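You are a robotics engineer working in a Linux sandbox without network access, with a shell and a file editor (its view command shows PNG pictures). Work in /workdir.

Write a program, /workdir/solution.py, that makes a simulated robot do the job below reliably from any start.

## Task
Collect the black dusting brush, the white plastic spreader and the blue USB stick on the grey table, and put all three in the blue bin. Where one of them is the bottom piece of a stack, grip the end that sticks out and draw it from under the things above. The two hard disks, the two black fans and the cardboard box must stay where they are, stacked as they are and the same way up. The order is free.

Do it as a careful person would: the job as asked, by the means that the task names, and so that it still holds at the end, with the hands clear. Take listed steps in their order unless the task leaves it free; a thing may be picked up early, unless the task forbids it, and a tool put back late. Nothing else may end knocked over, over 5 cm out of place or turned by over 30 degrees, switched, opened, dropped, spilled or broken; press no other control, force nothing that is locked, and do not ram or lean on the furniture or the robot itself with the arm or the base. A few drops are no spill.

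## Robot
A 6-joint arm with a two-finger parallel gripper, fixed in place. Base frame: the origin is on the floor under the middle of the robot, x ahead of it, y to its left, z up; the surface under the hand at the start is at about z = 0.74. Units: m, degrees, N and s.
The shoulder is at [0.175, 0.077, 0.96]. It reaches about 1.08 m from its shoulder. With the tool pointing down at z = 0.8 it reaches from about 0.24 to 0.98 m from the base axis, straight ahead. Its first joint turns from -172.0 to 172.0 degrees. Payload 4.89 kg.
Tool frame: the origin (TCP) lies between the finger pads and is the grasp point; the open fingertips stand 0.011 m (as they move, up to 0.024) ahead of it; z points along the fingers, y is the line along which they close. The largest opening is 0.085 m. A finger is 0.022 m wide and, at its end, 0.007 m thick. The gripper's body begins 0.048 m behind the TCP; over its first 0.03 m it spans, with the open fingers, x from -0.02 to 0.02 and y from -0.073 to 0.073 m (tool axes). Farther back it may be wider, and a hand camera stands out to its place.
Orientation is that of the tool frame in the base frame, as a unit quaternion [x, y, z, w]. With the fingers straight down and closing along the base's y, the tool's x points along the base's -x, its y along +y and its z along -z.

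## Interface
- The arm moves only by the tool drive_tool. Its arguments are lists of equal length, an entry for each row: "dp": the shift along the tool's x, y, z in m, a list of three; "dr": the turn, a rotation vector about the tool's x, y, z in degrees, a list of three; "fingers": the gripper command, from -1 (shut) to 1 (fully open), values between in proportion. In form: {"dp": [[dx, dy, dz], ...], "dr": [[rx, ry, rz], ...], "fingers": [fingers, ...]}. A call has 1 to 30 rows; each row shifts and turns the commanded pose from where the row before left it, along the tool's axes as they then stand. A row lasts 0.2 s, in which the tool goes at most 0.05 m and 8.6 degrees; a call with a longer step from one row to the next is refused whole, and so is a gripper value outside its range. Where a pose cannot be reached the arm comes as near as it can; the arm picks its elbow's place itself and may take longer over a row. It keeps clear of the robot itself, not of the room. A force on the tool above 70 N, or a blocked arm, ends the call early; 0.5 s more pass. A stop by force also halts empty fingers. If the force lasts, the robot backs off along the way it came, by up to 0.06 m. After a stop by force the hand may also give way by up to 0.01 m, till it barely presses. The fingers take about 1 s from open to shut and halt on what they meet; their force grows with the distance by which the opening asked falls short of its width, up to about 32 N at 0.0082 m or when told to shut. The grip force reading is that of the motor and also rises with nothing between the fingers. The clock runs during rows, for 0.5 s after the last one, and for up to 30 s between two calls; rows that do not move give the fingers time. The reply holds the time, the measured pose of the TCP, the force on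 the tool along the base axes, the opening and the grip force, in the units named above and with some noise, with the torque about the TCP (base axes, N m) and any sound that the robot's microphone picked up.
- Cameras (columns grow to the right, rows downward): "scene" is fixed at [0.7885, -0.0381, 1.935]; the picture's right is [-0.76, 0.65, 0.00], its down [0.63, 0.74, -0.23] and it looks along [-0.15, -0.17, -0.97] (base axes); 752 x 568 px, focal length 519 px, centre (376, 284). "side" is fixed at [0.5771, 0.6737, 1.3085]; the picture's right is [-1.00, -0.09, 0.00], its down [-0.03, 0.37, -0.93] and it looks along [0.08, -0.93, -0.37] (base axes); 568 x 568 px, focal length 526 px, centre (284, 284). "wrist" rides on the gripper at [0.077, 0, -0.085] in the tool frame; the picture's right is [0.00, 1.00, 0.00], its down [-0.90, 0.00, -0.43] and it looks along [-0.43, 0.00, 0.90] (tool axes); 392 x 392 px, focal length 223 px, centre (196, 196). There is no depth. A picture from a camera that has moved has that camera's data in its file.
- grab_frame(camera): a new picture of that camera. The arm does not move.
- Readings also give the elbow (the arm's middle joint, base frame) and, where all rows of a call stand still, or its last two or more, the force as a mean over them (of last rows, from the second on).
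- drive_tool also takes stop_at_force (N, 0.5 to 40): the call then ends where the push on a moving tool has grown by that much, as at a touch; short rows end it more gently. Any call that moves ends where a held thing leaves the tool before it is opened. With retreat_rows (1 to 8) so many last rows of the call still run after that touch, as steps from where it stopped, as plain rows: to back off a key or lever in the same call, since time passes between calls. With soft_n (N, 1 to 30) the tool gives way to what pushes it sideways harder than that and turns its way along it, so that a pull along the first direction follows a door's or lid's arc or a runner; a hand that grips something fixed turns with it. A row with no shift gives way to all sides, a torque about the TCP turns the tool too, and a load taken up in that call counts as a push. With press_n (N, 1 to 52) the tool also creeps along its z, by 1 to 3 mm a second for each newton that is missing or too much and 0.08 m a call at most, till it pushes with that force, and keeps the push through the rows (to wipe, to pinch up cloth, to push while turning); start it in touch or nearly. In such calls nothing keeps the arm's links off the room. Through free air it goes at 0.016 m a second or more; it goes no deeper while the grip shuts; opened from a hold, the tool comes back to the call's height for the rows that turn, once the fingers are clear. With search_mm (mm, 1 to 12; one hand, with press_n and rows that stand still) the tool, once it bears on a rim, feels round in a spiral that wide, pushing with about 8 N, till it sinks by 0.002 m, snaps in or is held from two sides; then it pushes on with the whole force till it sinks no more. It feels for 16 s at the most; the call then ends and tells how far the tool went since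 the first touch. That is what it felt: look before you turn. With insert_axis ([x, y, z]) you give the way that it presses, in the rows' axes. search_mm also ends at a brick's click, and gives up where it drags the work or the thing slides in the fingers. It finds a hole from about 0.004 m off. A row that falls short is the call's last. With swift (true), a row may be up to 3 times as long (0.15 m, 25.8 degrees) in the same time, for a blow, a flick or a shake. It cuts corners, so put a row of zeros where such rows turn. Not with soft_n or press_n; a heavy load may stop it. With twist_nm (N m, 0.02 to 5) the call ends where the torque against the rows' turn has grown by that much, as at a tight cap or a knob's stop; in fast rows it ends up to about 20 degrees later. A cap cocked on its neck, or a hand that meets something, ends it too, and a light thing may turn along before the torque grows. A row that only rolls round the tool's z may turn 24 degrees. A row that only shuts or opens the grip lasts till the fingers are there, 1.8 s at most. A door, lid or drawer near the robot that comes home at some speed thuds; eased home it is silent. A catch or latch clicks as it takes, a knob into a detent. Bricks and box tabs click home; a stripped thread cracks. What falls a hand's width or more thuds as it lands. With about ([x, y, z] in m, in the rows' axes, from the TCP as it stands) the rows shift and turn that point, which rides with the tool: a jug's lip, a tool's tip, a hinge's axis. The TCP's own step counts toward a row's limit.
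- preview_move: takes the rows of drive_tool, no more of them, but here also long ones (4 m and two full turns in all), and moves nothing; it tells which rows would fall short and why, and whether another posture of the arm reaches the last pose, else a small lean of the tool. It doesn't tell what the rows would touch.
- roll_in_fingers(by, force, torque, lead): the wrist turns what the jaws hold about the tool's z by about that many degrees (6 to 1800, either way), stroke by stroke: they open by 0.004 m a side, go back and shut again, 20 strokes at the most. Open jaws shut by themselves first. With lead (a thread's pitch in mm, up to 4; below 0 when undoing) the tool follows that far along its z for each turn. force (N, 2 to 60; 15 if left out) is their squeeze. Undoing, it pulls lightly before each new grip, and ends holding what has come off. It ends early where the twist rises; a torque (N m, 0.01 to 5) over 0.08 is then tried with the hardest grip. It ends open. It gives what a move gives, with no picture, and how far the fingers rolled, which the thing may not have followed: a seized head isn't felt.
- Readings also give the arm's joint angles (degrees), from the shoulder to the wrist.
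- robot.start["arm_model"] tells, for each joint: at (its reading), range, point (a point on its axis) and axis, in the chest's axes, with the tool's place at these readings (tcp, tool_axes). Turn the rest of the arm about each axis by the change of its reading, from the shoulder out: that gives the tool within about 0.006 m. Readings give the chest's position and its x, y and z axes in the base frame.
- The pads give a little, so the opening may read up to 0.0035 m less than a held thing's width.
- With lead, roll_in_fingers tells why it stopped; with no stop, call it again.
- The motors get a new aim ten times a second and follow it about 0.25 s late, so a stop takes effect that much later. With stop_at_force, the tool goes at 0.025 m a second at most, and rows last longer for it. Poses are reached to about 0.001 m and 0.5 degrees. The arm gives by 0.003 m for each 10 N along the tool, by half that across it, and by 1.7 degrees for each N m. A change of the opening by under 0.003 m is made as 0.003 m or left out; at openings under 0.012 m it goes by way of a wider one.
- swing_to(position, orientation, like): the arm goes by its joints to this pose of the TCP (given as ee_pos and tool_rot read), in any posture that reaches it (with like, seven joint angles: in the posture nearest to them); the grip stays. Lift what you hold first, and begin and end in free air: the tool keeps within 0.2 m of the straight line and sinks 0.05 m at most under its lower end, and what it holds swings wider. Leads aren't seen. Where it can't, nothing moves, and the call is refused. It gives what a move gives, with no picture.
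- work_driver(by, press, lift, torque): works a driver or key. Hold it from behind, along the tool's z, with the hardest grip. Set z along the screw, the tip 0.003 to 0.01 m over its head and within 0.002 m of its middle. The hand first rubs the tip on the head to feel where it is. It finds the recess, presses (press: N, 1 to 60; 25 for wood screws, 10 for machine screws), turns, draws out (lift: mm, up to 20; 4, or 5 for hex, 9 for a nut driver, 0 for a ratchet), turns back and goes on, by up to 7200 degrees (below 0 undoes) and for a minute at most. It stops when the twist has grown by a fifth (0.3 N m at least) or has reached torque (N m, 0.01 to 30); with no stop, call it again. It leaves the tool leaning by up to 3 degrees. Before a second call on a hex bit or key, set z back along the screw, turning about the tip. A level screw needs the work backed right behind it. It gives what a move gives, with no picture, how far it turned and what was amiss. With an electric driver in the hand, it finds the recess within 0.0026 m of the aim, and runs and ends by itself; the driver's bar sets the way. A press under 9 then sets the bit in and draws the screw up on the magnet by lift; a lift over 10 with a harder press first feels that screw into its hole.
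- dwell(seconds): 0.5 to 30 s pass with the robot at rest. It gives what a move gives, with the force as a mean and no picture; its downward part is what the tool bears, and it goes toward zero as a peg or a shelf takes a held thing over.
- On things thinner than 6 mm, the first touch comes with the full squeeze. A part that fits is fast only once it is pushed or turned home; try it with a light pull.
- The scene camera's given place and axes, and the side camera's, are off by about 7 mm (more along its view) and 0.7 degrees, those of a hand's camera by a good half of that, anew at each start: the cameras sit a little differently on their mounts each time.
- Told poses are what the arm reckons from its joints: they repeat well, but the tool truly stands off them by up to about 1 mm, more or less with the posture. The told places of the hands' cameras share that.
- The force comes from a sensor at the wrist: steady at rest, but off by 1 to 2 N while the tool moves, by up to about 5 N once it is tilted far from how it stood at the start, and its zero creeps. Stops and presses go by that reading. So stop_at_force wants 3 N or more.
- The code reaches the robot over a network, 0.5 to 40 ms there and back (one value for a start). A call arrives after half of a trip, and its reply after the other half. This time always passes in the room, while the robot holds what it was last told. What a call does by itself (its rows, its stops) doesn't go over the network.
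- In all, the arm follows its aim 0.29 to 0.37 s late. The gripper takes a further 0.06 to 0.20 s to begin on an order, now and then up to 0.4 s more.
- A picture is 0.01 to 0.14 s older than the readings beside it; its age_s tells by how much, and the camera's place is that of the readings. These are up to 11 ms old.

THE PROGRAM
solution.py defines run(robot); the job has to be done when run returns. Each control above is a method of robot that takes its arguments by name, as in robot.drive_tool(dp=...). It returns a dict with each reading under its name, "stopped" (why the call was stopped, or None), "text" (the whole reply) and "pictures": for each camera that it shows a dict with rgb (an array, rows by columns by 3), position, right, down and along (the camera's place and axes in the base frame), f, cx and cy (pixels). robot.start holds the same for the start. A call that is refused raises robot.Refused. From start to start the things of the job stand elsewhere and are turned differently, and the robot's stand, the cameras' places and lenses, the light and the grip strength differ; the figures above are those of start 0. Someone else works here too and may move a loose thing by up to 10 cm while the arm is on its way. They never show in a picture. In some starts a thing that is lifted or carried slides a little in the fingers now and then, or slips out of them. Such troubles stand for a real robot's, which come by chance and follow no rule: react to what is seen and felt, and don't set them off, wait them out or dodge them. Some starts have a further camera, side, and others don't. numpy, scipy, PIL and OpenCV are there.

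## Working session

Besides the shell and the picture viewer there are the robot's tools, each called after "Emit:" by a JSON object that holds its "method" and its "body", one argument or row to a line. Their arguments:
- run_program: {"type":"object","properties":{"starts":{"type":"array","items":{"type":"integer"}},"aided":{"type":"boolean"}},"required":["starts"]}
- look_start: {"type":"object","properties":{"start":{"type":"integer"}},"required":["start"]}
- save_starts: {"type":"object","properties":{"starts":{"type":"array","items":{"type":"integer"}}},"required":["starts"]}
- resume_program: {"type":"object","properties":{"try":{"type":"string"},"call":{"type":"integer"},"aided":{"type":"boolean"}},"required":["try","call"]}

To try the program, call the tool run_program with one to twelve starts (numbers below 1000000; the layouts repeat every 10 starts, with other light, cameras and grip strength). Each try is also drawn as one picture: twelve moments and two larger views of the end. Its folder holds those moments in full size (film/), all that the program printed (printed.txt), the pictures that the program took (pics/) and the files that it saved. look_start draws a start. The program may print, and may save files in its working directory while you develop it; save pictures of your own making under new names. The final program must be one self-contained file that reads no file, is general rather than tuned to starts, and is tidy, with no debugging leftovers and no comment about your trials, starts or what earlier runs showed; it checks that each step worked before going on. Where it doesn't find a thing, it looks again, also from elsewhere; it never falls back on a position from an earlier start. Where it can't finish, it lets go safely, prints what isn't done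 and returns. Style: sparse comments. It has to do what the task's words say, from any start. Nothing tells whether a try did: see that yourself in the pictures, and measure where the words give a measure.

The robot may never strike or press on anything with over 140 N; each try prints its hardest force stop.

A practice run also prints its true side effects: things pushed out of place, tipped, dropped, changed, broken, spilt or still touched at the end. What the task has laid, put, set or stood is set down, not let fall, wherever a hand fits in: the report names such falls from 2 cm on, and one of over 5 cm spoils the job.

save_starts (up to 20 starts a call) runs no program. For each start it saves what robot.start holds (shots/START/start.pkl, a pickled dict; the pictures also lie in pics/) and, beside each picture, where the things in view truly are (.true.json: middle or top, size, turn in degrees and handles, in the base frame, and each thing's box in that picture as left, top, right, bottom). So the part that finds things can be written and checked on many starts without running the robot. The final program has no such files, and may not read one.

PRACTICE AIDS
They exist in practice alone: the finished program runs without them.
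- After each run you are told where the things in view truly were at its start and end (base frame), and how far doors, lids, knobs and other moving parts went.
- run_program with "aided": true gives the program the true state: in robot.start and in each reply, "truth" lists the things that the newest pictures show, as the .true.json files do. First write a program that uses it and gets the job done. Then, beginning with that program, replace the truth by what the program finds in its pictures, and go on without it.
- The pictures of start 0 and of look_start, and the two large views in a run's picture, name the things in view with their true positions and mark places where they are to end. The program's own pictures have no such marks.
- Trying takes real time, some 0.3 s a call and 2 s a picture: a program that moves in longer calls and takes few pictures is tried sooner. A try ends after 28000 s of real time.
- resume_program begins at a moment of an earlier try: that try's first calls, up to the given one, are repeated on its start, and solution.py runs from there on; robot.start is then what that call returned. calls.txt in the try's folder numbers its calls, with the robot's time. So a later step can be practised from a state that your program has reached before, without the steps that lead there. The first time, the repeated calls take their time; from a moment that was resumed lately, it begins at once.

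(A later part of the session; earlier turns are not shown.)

View /tmp/m_a.png

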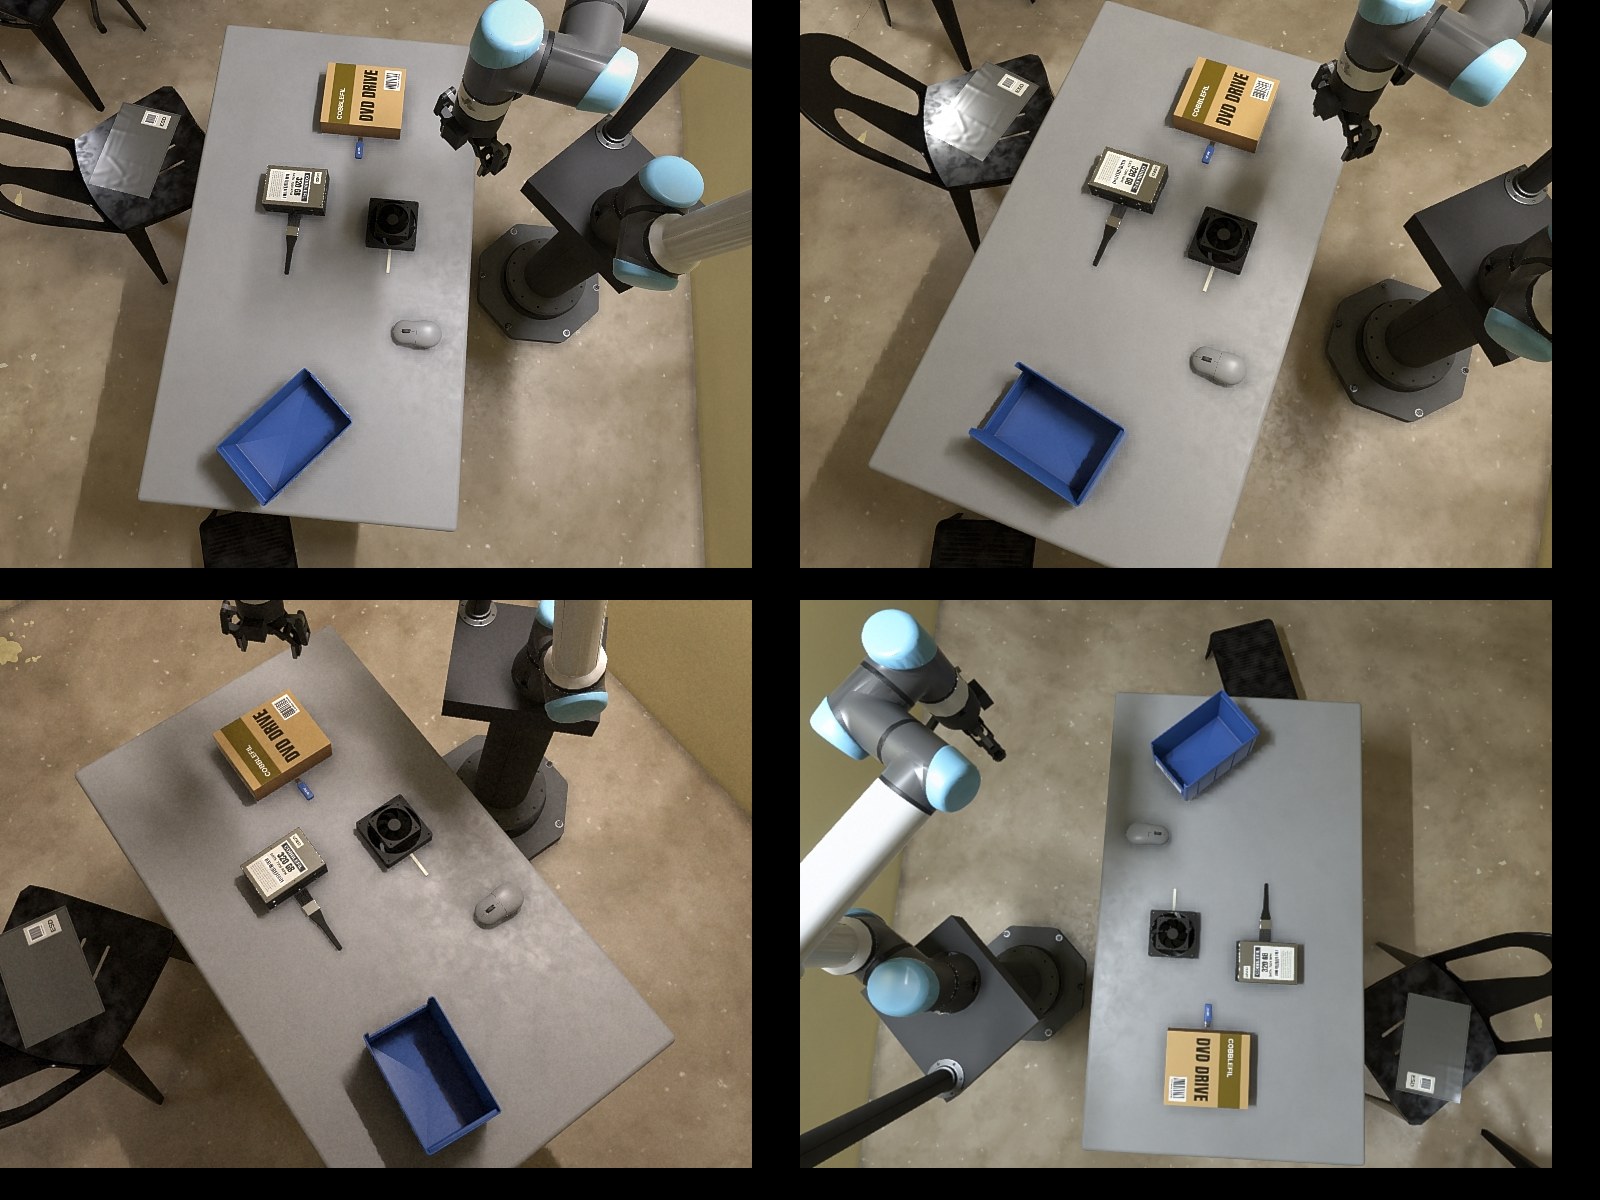

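View /tmp/m_b.png

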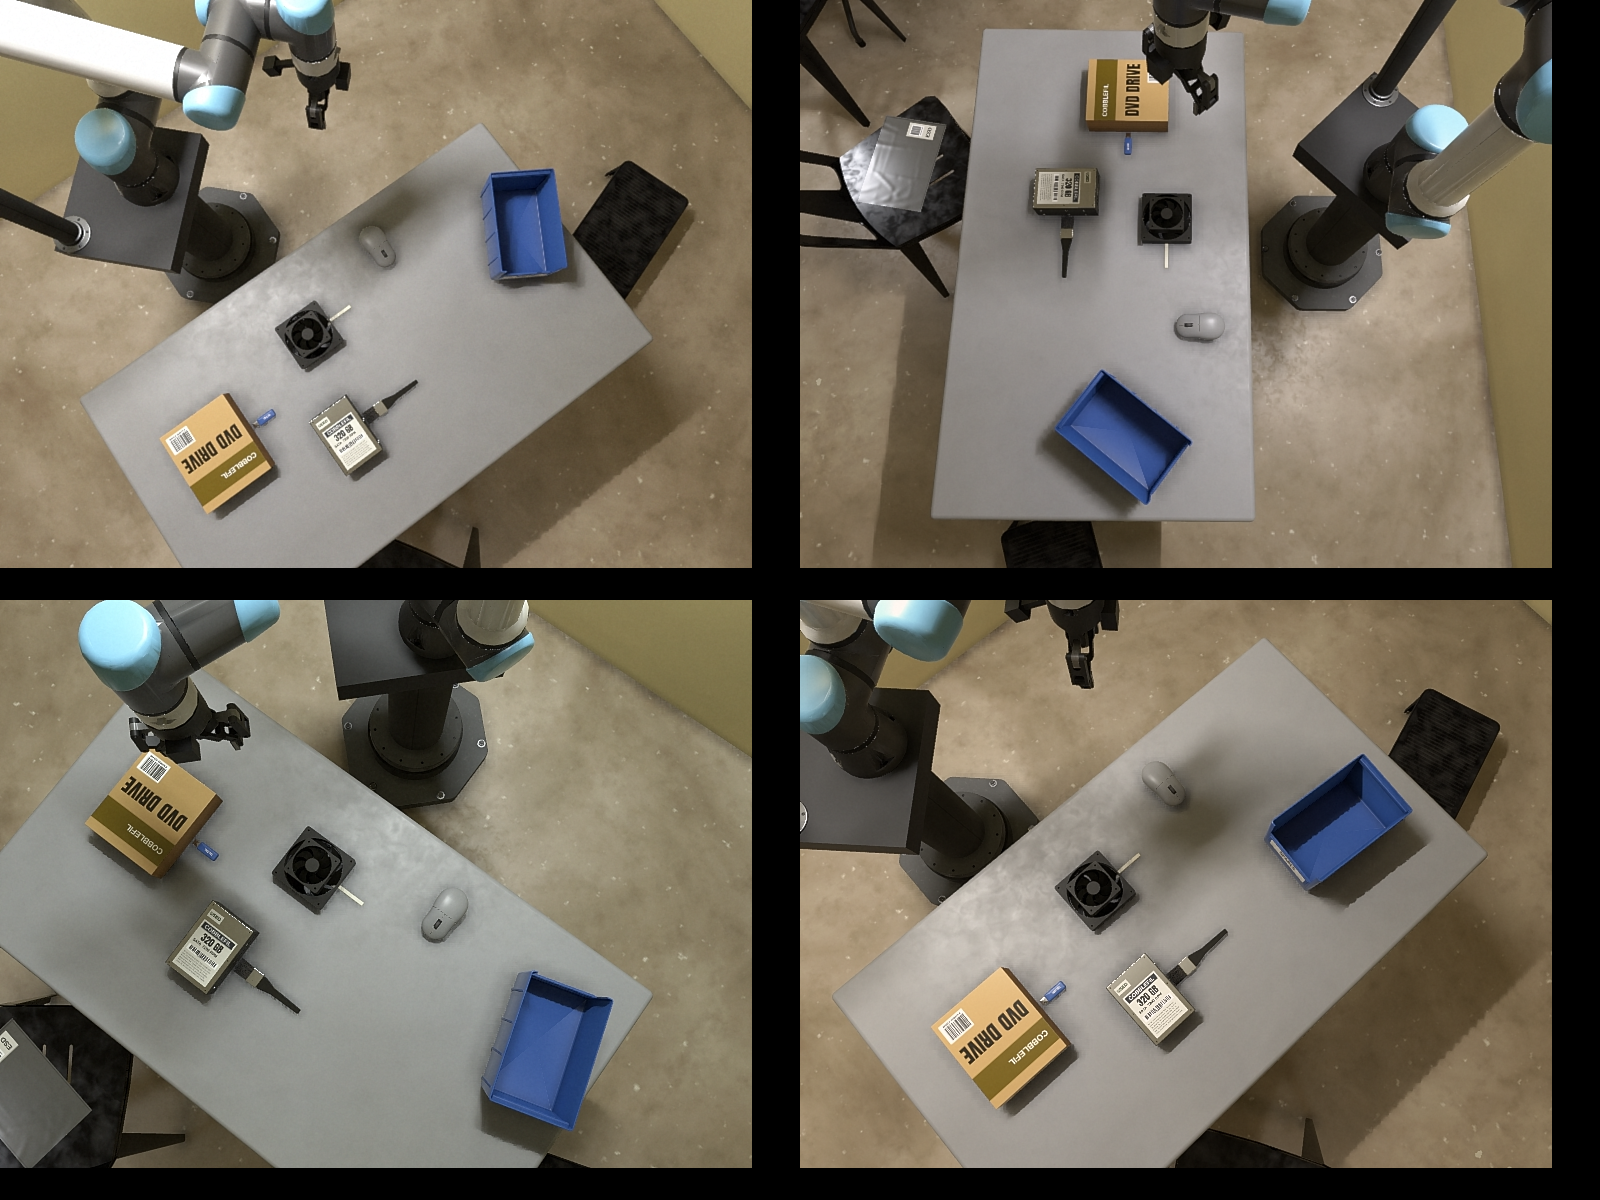

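View /tmp/m_c.png

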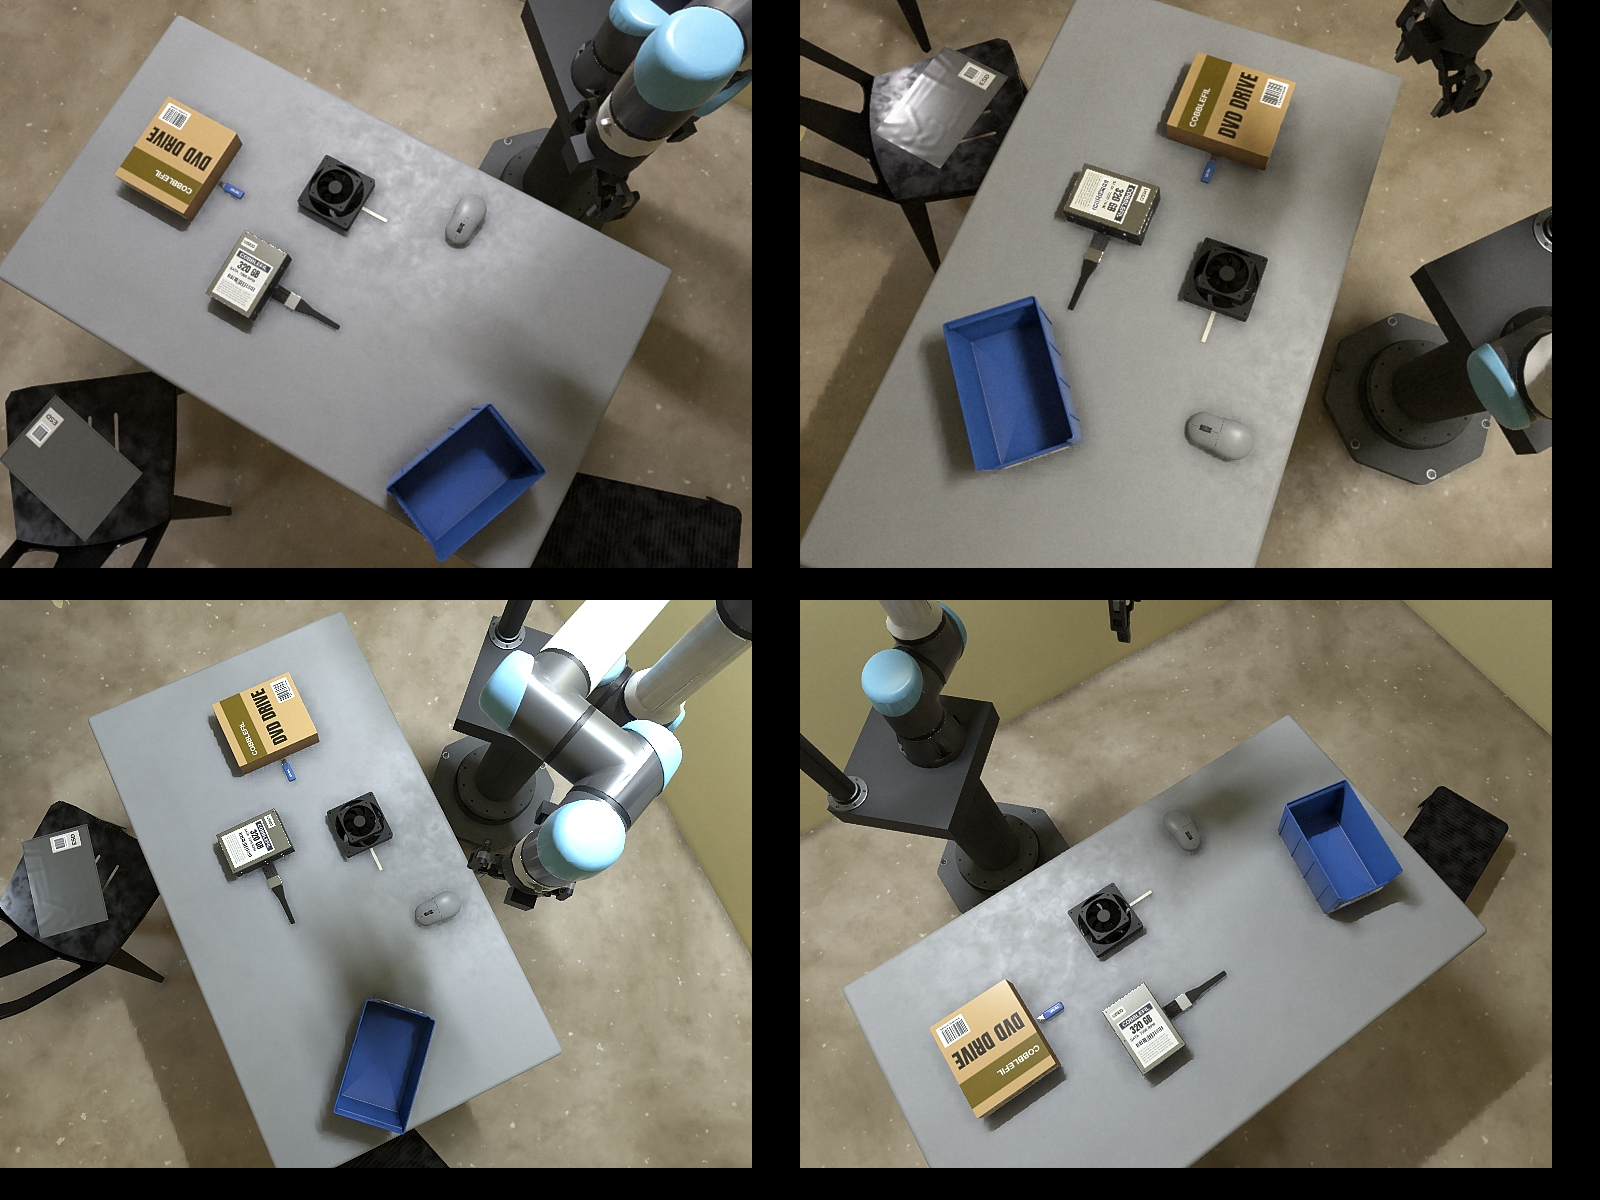

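```bash
cd /workdir; python3 -c "
import pickle,json,numpy as np
for i in range(20):
    s=pickle.load(open(f'shots/{i}/start.pkl','rb'))
    T={}
    for c in s['pictures']:
        for t in json.load(open(f'shots/{i}/pics/000_{c}.true.json'))['things']: T[t['name']]=t
    print('==',i,s['ee_pos'],s['tool_rot'],s['joint angles'],list(s['pictures']),s['chest position'], 'scene',s['pictures']['scene']['position'],s['pictures']['scene']['f'],s['pictures']['wrist']['f'])
    for n in ['dusting brush','paste spreader','usb stick','blue spares bin','yellow-tagged hard disk','large case fan','boxed dvd drive']:
        t=T.get(n)
        if t: print('   ',n,t['centre'],t['size'],t['yaw'],t['tilt'],t['foot_top_z'],t.get('handles',''))
    print([n for n in T if n not in ['dusting brush','paste spreader','usb stick','blue spares bin','yellow-tagged hard disk','large case fan','boxed dvd drive','white-tagged hard disk','small case fan','small fan rotor','large fan rotor']])
"
```

```text
== 0 [0.4009, -0.2678, 1.151] [0.0, 1.0, 0.0, 0.0] [-56.2, -10.8, 0.0, 98.5, 87.7, 90.0, -56.2] ['scene', 'wrist', 'side'] [0.0001, 0.0001, 0.96] scene [ 0.7885 -0.0381  1.935 ] 518.6 223.4
    dusting brush [0.692, -0.467, 0.744] [0.155, 0.032, 0.008] -135.0 0 [0.74, 0.748] 
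    paste spreader [0.53, -0.29, 0.743] [0.082, 0.016, 0.005] -135.0 0 [0.74, 0.745] 
    usb stick [0.403, -0.559, 0.744] [0.058, 0.018, 0.009] -135.0 0 [0.74, 0.749] 
    blue spares bin [0.955, -0.114, 0.802] [0.15, 0.235, 0.125] -87.0 0 [0.74, 0.865] [[0.841, -0.12, 0.805]]
    yellow-tagged hard disk [0.601, -0.558, 0.753] [0.102, 0.026, 0.147] -135.0 89 [0.738, 0.767] 
    large case fan [0.474, -0.346, 0.753] [0.12, 0.12, 0.025] -135.0 1 [0.74, 0.766] 
    boxed dvd drive [0.318, -0.643, 0.767] [0.17, 0.2, 0.055] -135.0 0 [0.74, 0.795] 
[]
== 1 [0.3843, -0.3231, 1.0939] [-0.001, 1.0, -0.001, 0.0] [-61.9, -7.0, 0.0, 103.7, 96.8, 90.0, -62.0] ['scene', 'wrist', 'side'] [0.0001, 0.0001, 0.9601] scene [0.8308 0.0368 1.8818] 562.5 223.4
    dusting brush [0.763, -0.467, 0.744] [0.155, 0.032, 0.008] -135.0 0 [0.74, 0.748] 
    paste spreader [0.601, -0.29, 0.743] [0.082, 0.016, 0.005] -135.0 0 [0.74, 0.745] 
    usb stick [0.474, -0.559, 0.744] [0.058, 0.018, 0.009] -135.0 0 [0.74, 0.749] 
    blue spares bin [1.011, -0.114, 0.802] [0.15, 0.235, 0.125] 34.0 0 [0.74, 0.865] [[1.075, -0.209, 0.805]]
    yellow-tagged hard disk [0.671, -0.558, 0.753] [0.102, 0.026, 0.147] -135.0 89 [0.738, 0.767] 
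    large case fan [0.544, -0.346, 0.753] [0.12, 0.12, 0.025] -135.0 1 [0.74, 0.766] 
    boxed dvd drive [0.389, -0.643, 0.767] [0.17, 0.2, 0.055] -135.0 0 [0.74, 0.795] 
[]
== 2 [0.3279, -0.5257, 1.1302] [0.0, 1.0, 0.0, 0.001] [-76.2, 11.2, 0.0, 79.5, 90.7, 89.9, -76.2] ['scene', 'wrist', 'side'] [0.0001, -0.0001, 0.96] scene [ 1.0919 -0.2045  2.1961] 729.8 223.4
    dusting brush [0.692, -0.397, 0.744] [0.155, 0.032, 0.008] -135.0 0 [0.74, 0.748] 
    paste spreader [0.53, -0.22, 0.743] [0.082, 0.016, 0.005] -135.0 0 [0.74, 0.745] 
    usb stick [0.403, -0.488, 0.744] [0.058, 0.018, 0.009] -135.0 0 [0.74, 0.749] 
    blue spares bin [0.969, -0.132, 0.802] [0.15, 0.235, 0.125] -51.0 0 [0.74, 0.865] [[0.88, -0.204, 0.805]]
    yellow-tagged hard disk [0.601, -0.487, 0.753] [0.102, 0.026, 0.147] -135.0 89 [0.738, 0.767] 
    large case fan [0.474, -0.276, 0.753] [0.12, 0.12, 0.025] -135.0 1 [0.74, 0.766] 
    boxed dvd drive [0.318, -0.573, 0.767] [0.17, 0.2, 0.055] -135.0 0 [0.74, 0.795] 
[]
== 3 [0.5171, 0.2172, 1.1441] [0.001, 1.0, 0.0, 0.0] [10.0, -0.5, 0.0, 90.3, 89.8, 90.0, 10.1] ['scene', 'wrist', 'side'] [0.0, 0.0001, 0.96] scene [ 0.5132 -0.3267  1.9846] 474.2 223.4
    dusting brush [0.763, -0.397, 0.744] [0.155, 0.032, 0.008] -135.0 0 [0.74, 0.748] 
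    paste spreader [0.6, -0.22, 0.743] [0.082, 0.016, 0.005] -135.0 0 [0.74, 0.745] 
    usb stick [0.474, -0.488, 0.744] [0.058, 0.018, 0.009] -135.0 0 [0.74, 0.749] 
    blue spares bin [0.929, 0.03, 0.802] [0.15, 0.235, 0.125] -94.0 0 [0.74, 0.865] [[0.815, 0.037, 0.805]]
    yellow-tagged hard disk [0.671, -0.488, 0.753] [0.102, 0.026, 0.147] -135.0 89 [0.738, 0.767] 
    large case fan [0.544, -0.276, 0.753] [0.12, 0.12, 0.025] -135.0 1 [0.74, 0.766] 
    boxed dvd drive [0.389, -0.573, 0.767] [0.17, 0.2, 0.055] -135.0 0 [0.74, 0.795] 
[]
== 4 [0.5003, 0.1159, 1.0812] [-0.001, 1.0, 0.0, 0.0] [-2.4, -7.1, 0.0, 105.6, 98.6, 90.0, -2.4] ['scene', 'wrist', 'side'] [0.0002, 0.0, 0.9599] scene [ 0.6718 -0.3516  2.005 ] 519.0 223.4
    dusting brush [0.728, -0.432, 0.744] [0.155, 0.032, 0.008] -135.0 0 [0.74, 0.748] 
    paste spreader [0.565, -0.255, 0.743] [0.082, 0.016, 0.005] -135.0 0 [0.74, 0.745] 
    usb stick [0.439, -0.523, 0.744] [0.058, 0.018, 0.009] -135.0 0 [0.74, 0.749] 
    blue spares bin [0.967, 0.022, 0.802] [0.15, 0.235, 0.125] 14.0 0 [0.74, 0.865] [[0.994, -0.089, 0.805]]
    yellow-tagged hard disk [0.636, -0.523, 0.753] [0.102, 0.026, 0.147] -135.0 89 [0.738, 0.767] 
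    large case fan [0.509, -0.311, 0.753] [0.12, 0.12, 0.025] -135.0 1 [0.74, 0.766] 
    boxed dvd drive [0.354, -0.608, 0.767] [0.17, 0.2, 0.055] -135.0 0 [0.74, 0.795] 
['computer mouse']
== 5 [0.4426, -0.3438, 1.1708] [0.0, 1.0, 0.0, -0.001] [-57.0, 0.8, 0.0, 85.1, 85.9, 90.1, -57.0] ['scene', 'wrist', 'side'] [0.0003, 0.0001, 0.96] scene [0.7977 0.0061 1.9264] 518.8 223.4
    dusting brush [0.728, -0.432, 0.744] [0.155, 0.032, 0.008] -135.0 0 [0.74, 0.748] 
    paste spreader [0.565, -0.255, 0.743] [0.082, 0.016, 0.005] -135.0 0 [0.74, 0.745] 
    usb stick [0.439, -0.523, 0.744] [0.058, 0.018, 0.009] -135.0 0 [0.74, 0.749] 
    blue spares bin [0.914, -0.016, 0.802] [0.15, 0.235, 0.125] -172.0 0 [0.74, 0.865] [[0.899, 0.097, 0.805]]
    yellow-tagged hard disk [0.636, -0.523, 0.753] [0.102, 0.026, 0.147] -135.0 89 [0.738, 0.767] 
    large case fan [0.509, -0.311, 0.753] [0.12, 0.12, 0.025] -135.0 1 [0.74, 0.766] 
    boxed dvd drive [0.354, -0.608, 0.767] [0.17, 0.2, 0.055] -135.0 0 [0.74, 0.795] 
[]
== 6 [0.3842, -0.4075, 1.1391] [0.0, 1.0, 0.0, 0.0] [-66.4, 1.5, 0.0, 89.0, 90.5, 90.0, -66.4] ['scene', 'wrist', 'side'] [0.0001, 0.0, 0.9599] scene [ 0.7364 -0.2021  1.9812] 630.0 223.4
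    dusting brush [0.728, -0.432, 0.744] [0.155, 0.032, 0.008] -135.0 0 [0.74, 0.748] 
    paste spreader [0.565, -0.255, 0.743] [0.082, 0.016, 0.005] -135.0 0 [0.74, 0.745] 
    usb stick [0.438, -0.523, 0.744] [0.058, 0.018, 0.009] -135.0 0 [0.74, 0.749] 
    blue spares bin [0.902, 0.062, 0.802] [0.15, 0.235, 0.125] -119.0 0 [0.74, 0.865] [[0.802, 0.117, 0.805]]
    yellow-tagged hard disk [0.636, -0.523, 0.753] [0.102, 0.026, 0.147] -135.0 89 [0.738, 0.767] 
    large case fan [0.509, -0.311, 0.753] [0.12, 0.12, 0.025] -135.0 1 [0.74, 0.766] 
    boxed dvd drive [0.354, -0.608, 0.767] [0.17, 0.2, 0.055] -135.0 0 [0.74, 0.795] 
[]
== 7 [0.56, 0.0177, 1.1335] [0.0, 1.0, 0.0, 0.0] [-13.5, -1.3, 0.0, 92.6, 91.3, 90.0, -13.5] ['scene', 'wrist', 'side'] [0.0001, 0.0001, 0.96] scene [ 0.7091 -0.4833  1.9202] 569.6 223.4
    dusting brush [0.763, -0.397, 0.744] [0.155, 0.032, 0.008] -135.0 0 [0.74, 0.748] 
    paste spreader [0.6, -0.22, 0.743] [0.082, 0.016, 0.005] -135.0 0 [0.74, 0.745] 
    usb stick [0.474, -0.488, 0.744] [0.058, 0.018, 0.009] -135.0 0 [0.74, 0.749] 
    blue spares bin [1.022, -0.124, 0.802] [0.15, 0.235, 0.125] -50.0 0 [0.74, 0.865] [[0.935, -0.198, 0.805]]
    yellow-tagged hard disk [0.671, -0.488, 0.753] [0.102, 0.026, 0.147] -135.0 89 [0.738, 0.767] 
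    large case fan [0.544, -0.276, 0.753] [0.12, 0.12, 0.025] -135.0 1 [0.74, 0.766] 
    boxed dvd drive [0.389, -0.573, 0.767] [0.17, 0.2, 0.055] -135.0 0 [0.74, 0.795] 
['computer mouse']
== 8 [0.3477, 0.3143, 1.1722] [0.001, 1.0, -0.001, 0.0] [29.2, -11.6, 0.0, 96.0, 84.3, 90.1, 29.3] ['scene', 'wrist', 'side'] [-0.0001, 0.0001, 0.9601] scene [0.6788 0.5315 1.9077] 590.8 223.4
    dusting brush [0.786, 0.303, 0.744] [0.155, 0.032, 0.008] -45.0 0 [0.74, 0.748] 
    paste spreader [0.609, 0.141, 0.743] [0.082, 0.016, 0.005] -45.0 0 [0.74, 0.745] 
    usb stick [0.877, 0.014, 0.744] [0.058, 0.018, 0.009] -45.0 0 [0.74, 0.749] 
    blue spares bin [0.583, 0.685, 0.802] [0.15, 0.235, 0.125] 113.0 0 [0.74, 0.865] [[0.689, 0.73, 0.805]]
    yellow-tagged hard disk [0.876, 0.212, 0.753] [0.102, 0.026, 0.147] -45.0 89 [0.738, 0.767] 
    large case fan [0.665, 0.085, 0.753] [0.12, 0.12, 0.025] -45.0 1 [0.74, 0.766] 
    boxed dvd drive [0.962, -0.071, 0.767] [0.17, 0.2, 0.055] -45.0 0 [0.74, 0.795] 
['computer mouse']
== 9 [0.1989, -0.3907, 1.119] [0.0, 1.0, -0.001, 0.0] [-89.3, -13.6, 0.0, 105.3, 91.8, 90.0, -89.3] ['scene', 'wrist', 'side'] [0.0003, 0.0002, 0.9601] scene [ 0.704  -0.0804  1.8198] 628.2 223.4
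    dusting brush [0.692, -0.467, 0.744] [0.155, 0.032, 0.008] -135.0 0 [0.74, 0.748] 
    paste spreader [0.53, -0.29, 0.743] [0.082, 0.016, 0.005] -135.0 0 [0.74, 0.745] 
    usb stick [0.403, -0.559, 0.744] [0.058, 0.018, 0.009] -135.0 0 [0.74, 0.749] 
    blue spares bin [0.871, -0.313, 0.802] [0.15, 0.235, 0.125] 174.0 0 [0.74, 0.865] [[0.883, -0.199, 0.805]]
    yellow-tagged hard disk [0.601, -0.558, 0.753] [0.102, 0.026, 0.147] -135.0 89 [0.738, 0.767] 
    large case fan [0.474, -0.346, 0.753] [0.12, 0.12, 0.025] -135.0 1 [0.74, 0.766] 
    boxed dvd drive [0.318, -0.643, 0.767] [0.17, 0.2, 0.055] -135.0 0 [0.74, 0.795] 
[]
== 10 [0.5767, -0.0531, 1.1805] [-0.001, 1.0, 0.0, 0.0] [-20.8, 1.6, 0.0, 82.9, 84.5, 90.0, -20.9] ['scene', 'wrist', 'side'] [-0.0001, -0.0, 0.9597] scene [ 0.7679 -0.2183  1.9681] 525.9 223.4
    dusting brush [0.692, -0.467, 0.744] [0.155, 0.032, 0.008] -135.0 0 [0.74, 0.748] 
    paste spreader [0.53, -0.29, 0.743] [0.082, 0.016, 0.005] -135.0 0 [0.74, 0.745] 
    usb stick [0.403, -0.559, 0.744] [0.058, 0.018, 0.009] -135.0 0 [0.74, 0.749] 
    blue spares bin [0.955, -0.114, 0.802] [0.15, 0.235, 0.125] -87.0 0 [0.74, 0.865] [[0.841, -0.12, 0.805]]
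    yellow-tagged hard disk [0.601, -0.558, 0.753] [0.102, 0.026, 0.147] -135.0 89 [0.738, 0.767] 
    large case fan [0.474, -0.346, 0.753] [0.12, 0.12, 0.025] -135.0 1 [0.74, 0.766] 
    boxed dvd drive [0.318, -0.643, 0.767] [0.17, 0.2, 0.055] -135.0 0 [0.74, 0.795] 
['computer mouse']
== 11 [0.544, 0.0755, 1.1802] [0.0, 1.0, 0.0, 0.001] [-7.0, -2.6, 0.0, 87.1, 84.6, 90.0, -7.0] ['scene', 'wrist', 'side'] [-0.0001, -0.0001, 0.96] scene [ 0.7484 -0.6516  1.894 ] 548.6 223.4
    dusting brush [0.763, -0.467, 0.744] [0.155, 0.032, 0.008] -135.0 0 [0.74, 0.748] 
    paste spreader [0.601, -0.29, 0.743] [0.082, 0.016, 0.005] -135.0 0 [0.74, 0.745] 
    usb stick [0.474, -0.559, 0.744] [0.058, 0.018, 0.009] -135.0 0 [0.74, 0.749] 
    blue spares bin [1.011, -0.114, 0.802] [0.15, 0.235, 0.125] 34.0 0 [0.74, 0.865] [[1.075, -0.209, 0.805]]
    yellow-tagged hard disk [0.671, -0.558, 0.753] [0.102, 0.026, 0.147] -135.0 89 [0.738, 0.767] 
    large case fan [0.544, -0.346, 0.753] [0.12, 0.12, 0.025] -135.0 1 [0.74, 0.766] 
    boxed dvd drive [0.389, -0.643, 0.767] [0.17, 0.2, 0.055] -135.0 0 [0.74, 0.795] 
[]
== 12 [0.4758, -0.2366, 1.1129] [-0.002, 1.0, -0.003, -0.002] [-45.8, -4.3, 0.0, 98.5, 94.3, 90.3, -46.0] ['scene', 'wrist', 'side'] [0.0001, -0.0001, 0.9598] scene [ 0.6801 -0.4776  1.9205] 604.8 223.4
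    dusting brush [0.692, -0.397, 0.744] [0.155, 0.032, 0.008] -135.0 0 [0.74, 0.748] 
    paste spreader [0.53, -0.22, 0.743] [0.082, 0.016, 0.005] -135.0 0 [0.74, 0.745] 
    usb stick [0.403, -0.488, 0.744] [0.058, 0.018, 0.009] -135.0 0 [0.74, 0.749] 
    blue spares bin [0.969, -0.132, 0.802] [0.15, 0.235, 0.125] -51.0 0 [0.74, 0.865] [[0.88, -0.204, 0.805]]
    yellow-tagged hard disk [0.601, -0.487, 0.753] [0.102, 0.026, 0.147] -135.0 89 [0.738, 0.767] 
    large case fan [0.474, -0.276, 0.753] [0.12, 0.12, 0.025] -135.0 1 [0.74, 0.766] 
    boxed dvd drive [0.318, -0.573, 0.767] [0.17, 0.2, 0.055] -135.0 0 [0.74, 0.795] 
['computer mouse']
== 13 [0.4358, -0.2103, 1.1041] [0.0, 1.0, -0.001, -0.001] [-47.3, -11.0, 0.0, 105.6, 94.6, 90.1, -47.3] ['scene', 'wrist', 'side'] [0.0001, -0.0, 0.96] scene [ 0.7015 -0.1287  1.9709] 495.6 223.4
    dusting brush [0.763, -0.397, 0.744] [0.155, 0.032, 0.008] -135.0 0 [0.74, 0.748] 
    paste spreader [0.601, -0.22, 0.743] [0.082, 0.016, 0.005] -135.0 0 [0.74, 0.745] 
    usb stick [0.474, -0.488, 0.744] [0.058, 0.018, 0.009] -135.0 0 [0.74, 0.749] 
    blue spares bin [0.929, 0.03, 0.802] [0.15, 0.235, 0.125] -94.0 0 [0.74, 0.865] [[0.815, 0.037, 0.805]]
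    yellow-tagged hard disk [0.671, -0.487, 0.753] [0.102, 0.026, 0.147] -135.0 89 [0.738, 0.767] 
    large case fan [0.544, -0.276, 0.753] [0.12, 0.12, 0.025] -135.0 1 [0.74, 0.766] 
    boxed dvd drive [0.389, -0.573, 0.767] [0.17, 0.2, 0.055] -135.0 0 [0.74, 0.795] 
[]
== 14 [0.4855, -0.4075, 1.1129] [0.0, 1.0, 0.0, 0.0] [-56.9, 11.2, 0.0, 82.1, 93.2, 90.0, -57.0] ['scene', 'wrist', 'side'] [0.0001, 0.0, 0.9599] scene [ 0.7629 -0.493   1.9657] 617.2 223.4
    dusting brush [0.728, -0.432, 0.744] [0.155, 0.032, 0.008] -135.0 0 [0.74, 0.748] 
    paste spreader [0.565, -0.255, 0.743] [0.082, 0.016, 0.005] -135.0 0 [0.74, 0.745] 
    usb stick [0.439, -0.523, 0.744] [0.058, 0.018, 0.009] -135.0 0 [0.74, 0.749] 
    blue spares bin [0.967, 0.022, 0.802] [0.15, 0.235, 0.125] 14.0 0 [0.74, 0.865] [[0.994, -0.089, 0.805]]
    yellow-tagged hard disk [0.636, -0.523, 0.753] [0.102, 0.026, 0.147] -135.0 89 [0.738, 0.767] 
    large case fan [0.509, -0.311, 0.753] [0.12, 0.12, 0.025] -135.0 1 [0.74, 0.766] 
    boxed dvd drive [0.354, -0.608, 0.767] [0.17, 0.2, 0.055] -135.0 0 [0.74, 0.795] 
[]
== 15 [0.1484, -0.4239, 1.1634] [0.0, 1.0, 0.0, 0.0] [-96.3, -10.8, 0.0, 96.7, 85.9, 90.0, -96.3] ['scene', 'wrist', 'side'] [-0.0001, 0.0001, 0.96] scene [ 0.6555 -0.5364  1.9395] 530.7 223.4
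    dusting brush [0.728, -0.432, 0.744] [0.155, 0.032, 0.008] -135.0 0 [0.74, 0.748] 
    paste spreader [0.565, -0.255, 0.743] [0.082, 0.016, 0.005] -135.0 0 [0.74, 0.745] 
    usb stick [0.439, -0.523, 0.744] [0.058, 0.018, 0.009] -135.0 0 [0.74, 0.749] 
    blue spares bin [0.914, -0.016, 0.802] [0.15, 0.235, 0.125] -172.0 0 [0.74, 0.865] [[0.899, 0.097, 0.805]]
    yellow-tagged hard disk [0.636, -0.523, 0.753] [0.102, 0.026, 0.147] -135.0 89 [0.738, 0.767] 
    large case fan [0.509, -0.311, 0.753] [0.12, 0.12, 0.025] -135.0 1 [0.74, 0.766] 
    boxed dvd drive [0.354, -0.608, 0.767] [0.17, 0.2, 0.055] -135.0 0 [0.74, 0.795] 
[]
== 16 [0.5613, -0.2509, 1.1482] [-0.001, 1.0, -0.001, 0.0] [-40.4, 7.1, 0.0, 81.7, 88.8, 90.0, -40.4] ['scene', 'wrist', 'side'] [-0.0001, 0.0002, 0.9601] scene [ 0.9607 -0.0397  1.907 ] 689.8 223.4
    dusting brush [0.728, -0.432, 0.744] [0.155, 0.032, 0.008] -135.0 0 [0.74, 0.748] 
    paste spreader [0.565, -0.255, 0.743] [0.082, 0.016, 0.005] -135.0 0 [0.74, 0.745] 
    usb stick [0.439, -0.523, 0.744] [0.058, 0.018, 0.009] -135.0 0 [0.74, 0.749] 
    blue spares bin [0.902, 0.062, 0.802] [0.15, 0.235, 0.125] -119.0 0 [0.74, 0.865] [[0.802, 0.117, 0.805]]
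    yellow-tagged hard disk [0.636, -0.523, 0.753] [0.102, 0.026, 0.147] -135.0 89 [0.738, 0.767] 
    large case fan [0.509, -0.311, 0.753] [0.12, 0.12, 0.025] -135.0 1 [0.74, 0.766] 
    boxed dvd drive [0.354, -0.608, 0.767] [0.17, 0.2, 0.055] -135.0 0 [0.74, 0.795] 
['computer mouse']
== 17 [0.4763, 0.1314, 1.1601] [-0.001, 1.0, 0.0, 0.0] [-0.4, -10.3, 0.0, 96.8, 86.6, 90.0, -0.4] ['scene', 'wrist', 'side'] [0.0001, -0.0, 0.96] scene [ 0.809  -0.513   1.8981] 548.3 223.4
    dusting brush [0.763, -0.397, 0.744] [0.155, 0.032, 0.008] -135.0 0 [0.74, 0.748] 
    paste spreader [0.601, -0.22, 0.743] [0.082, 0.016, 0.005] -135.0 0 [0.74, 0.745] 
    usb stick [0.474, -0.488, 0.744] [0.058, 0.018, 0.009] -135.0 0 [0.74, 0.749] 
    blue spares bin [1.023, -0.124, 0.802] [0.15, 0.235, 0.125] -50.0 0 [0.74, 0.865] [[0.935, -0.198, 0.805]]
    yellow-tagged hard disk [0.671, -0.487, 0.753] [0.102, 0.026, 0.147] -135.0 89 [0.738, 0.767] 
    large case fan [0.544, -0.276, 0.753] [0.12, 0.12, 0.025] -135.0 1 [0.74, 0.766] 
    boxed dvd drive [0.389, -0.573, 0.767] [0.17, 0.2, 0.055] -135.0 0 [0.74, 0.795] 
[]
== 18 [0.2405, 0.4441, 1.1106] [0.0, 1.0, -0.001, -0.001] [51.6, -4.1, 0.0, 98.7, 94.5, 90.0, 51.7] ['scene', 'wrist', 'side'] [-0.0, 0.0002, 0.9599] scene [0.329  0.2598 1.8763] 666.3 223.4
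    dusting brush [0.786, 0.303, 0.744] [0.155, 0.032, 0.008] -45.0 0 [0.74, 0.748] 
    paste spreader [0.609, 0.141, 0.743] [0.082, 0.016, 0.005] -45.0 0 [0.74, 0.745] 
    usb stick [0.877, 0.014, 0.744] [0.058, 0.018, 0.009] -45.0 0 [0.74, 0.749] 
    blue spares bin [0.583, 0.685, 0.802] [0.15, 0.235, 0.125] 113.0 0 [0.74, 0.865] [[0.689, 0.73, 0.805]]
    yellow-tagged hard disk [0.876, 0.212, 0.753] [0.102, 0.026, 0.147] -45.0 89 [0.738, 0.767] 
    large case fan [0.665, 0.085, 0.753] [0.12, 0.12, 0.025] -45.0 1 [0.74, 0.766] 
    boxed dvd drive [0.962, -0.071, 0.767] [0.17, 0.2, 0.055] -45.0 0 [0.74, 0.795] 
[]
== 19 [0.5419, -0.1441, 1.1132] [0.0, 1.0, 0.0, 0.001] [-32.1, -0.9, 0.0, 95.2, 94.5, 90.0, -32.1] ['scene', 'wrist', 'side'] [-0.0001, 0.0001, 0.9601] scene [ 0.6632 -0.4789  1.8734] 666.7 223.4
    dusting brush [0.692, -0.467, 0.744] [0.155, 0.032, 0.008] -135.0 0 [0.74, 0.748] 
    paste spreader [0.53, -0.29, 0.743] [0.082, 0.016, 0.005] -135.0 0 [0.74, 0.745] 
    usb stick [0.403, -0.559, 0.744] [0.058, 0.018, 0.009] -135.0 0 [0.74, 0.749] 
    blue spares bin [0.871, -0.313, 0.802] [0.15, 0.235, 0.125] 174.0 0 [0.74, 0.865] [[0.883, -0.199, 0.805]]
    yellow-tagged hard disk [0.601, -0.558, 0.753] [0.102, 0.026, 0.147] -135.0 89 [0.738, 0.767] 
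    large case fan [0.474, -0.346, 0.753] [0.12, 0.12, 0.025] -135.0 1 [0.74, 0.766] 
    boxed dvd drive [0.318, -0.643, 0.767] [0.17, 0.2, 0.055] -135.0 0 [0.74, 0.795] 
['computer mouse']
```

```bash
cd /workdir; python3 -c "
from PIL import Image
import numpy as np
W=Image.new('RGB',(1704,1136))
for j,i in enumerate([1,2,4,8,9,18]):
    im=Image.open(f'shots/{i}/pics/000_side.png'); print(im.size)
    W.paste(im,((j%3)*568,(j//3)*568))
W.save('/tmp/m_a.png')
W=Image.new('RGB',(392*4,392*3))
for j,i in enumerate(range(12)):
    im=Image.open(f'shots/{i}/pics/000_wrist.png')
    W.paste(im,((j%4)*392,(j//4)*392))
W.save('/tmp/m_b.png')
"
```

```text
(568, 568)
(568, 568)
(568, 568)
(568, 568)
(568, 568)
(568, 568)
```

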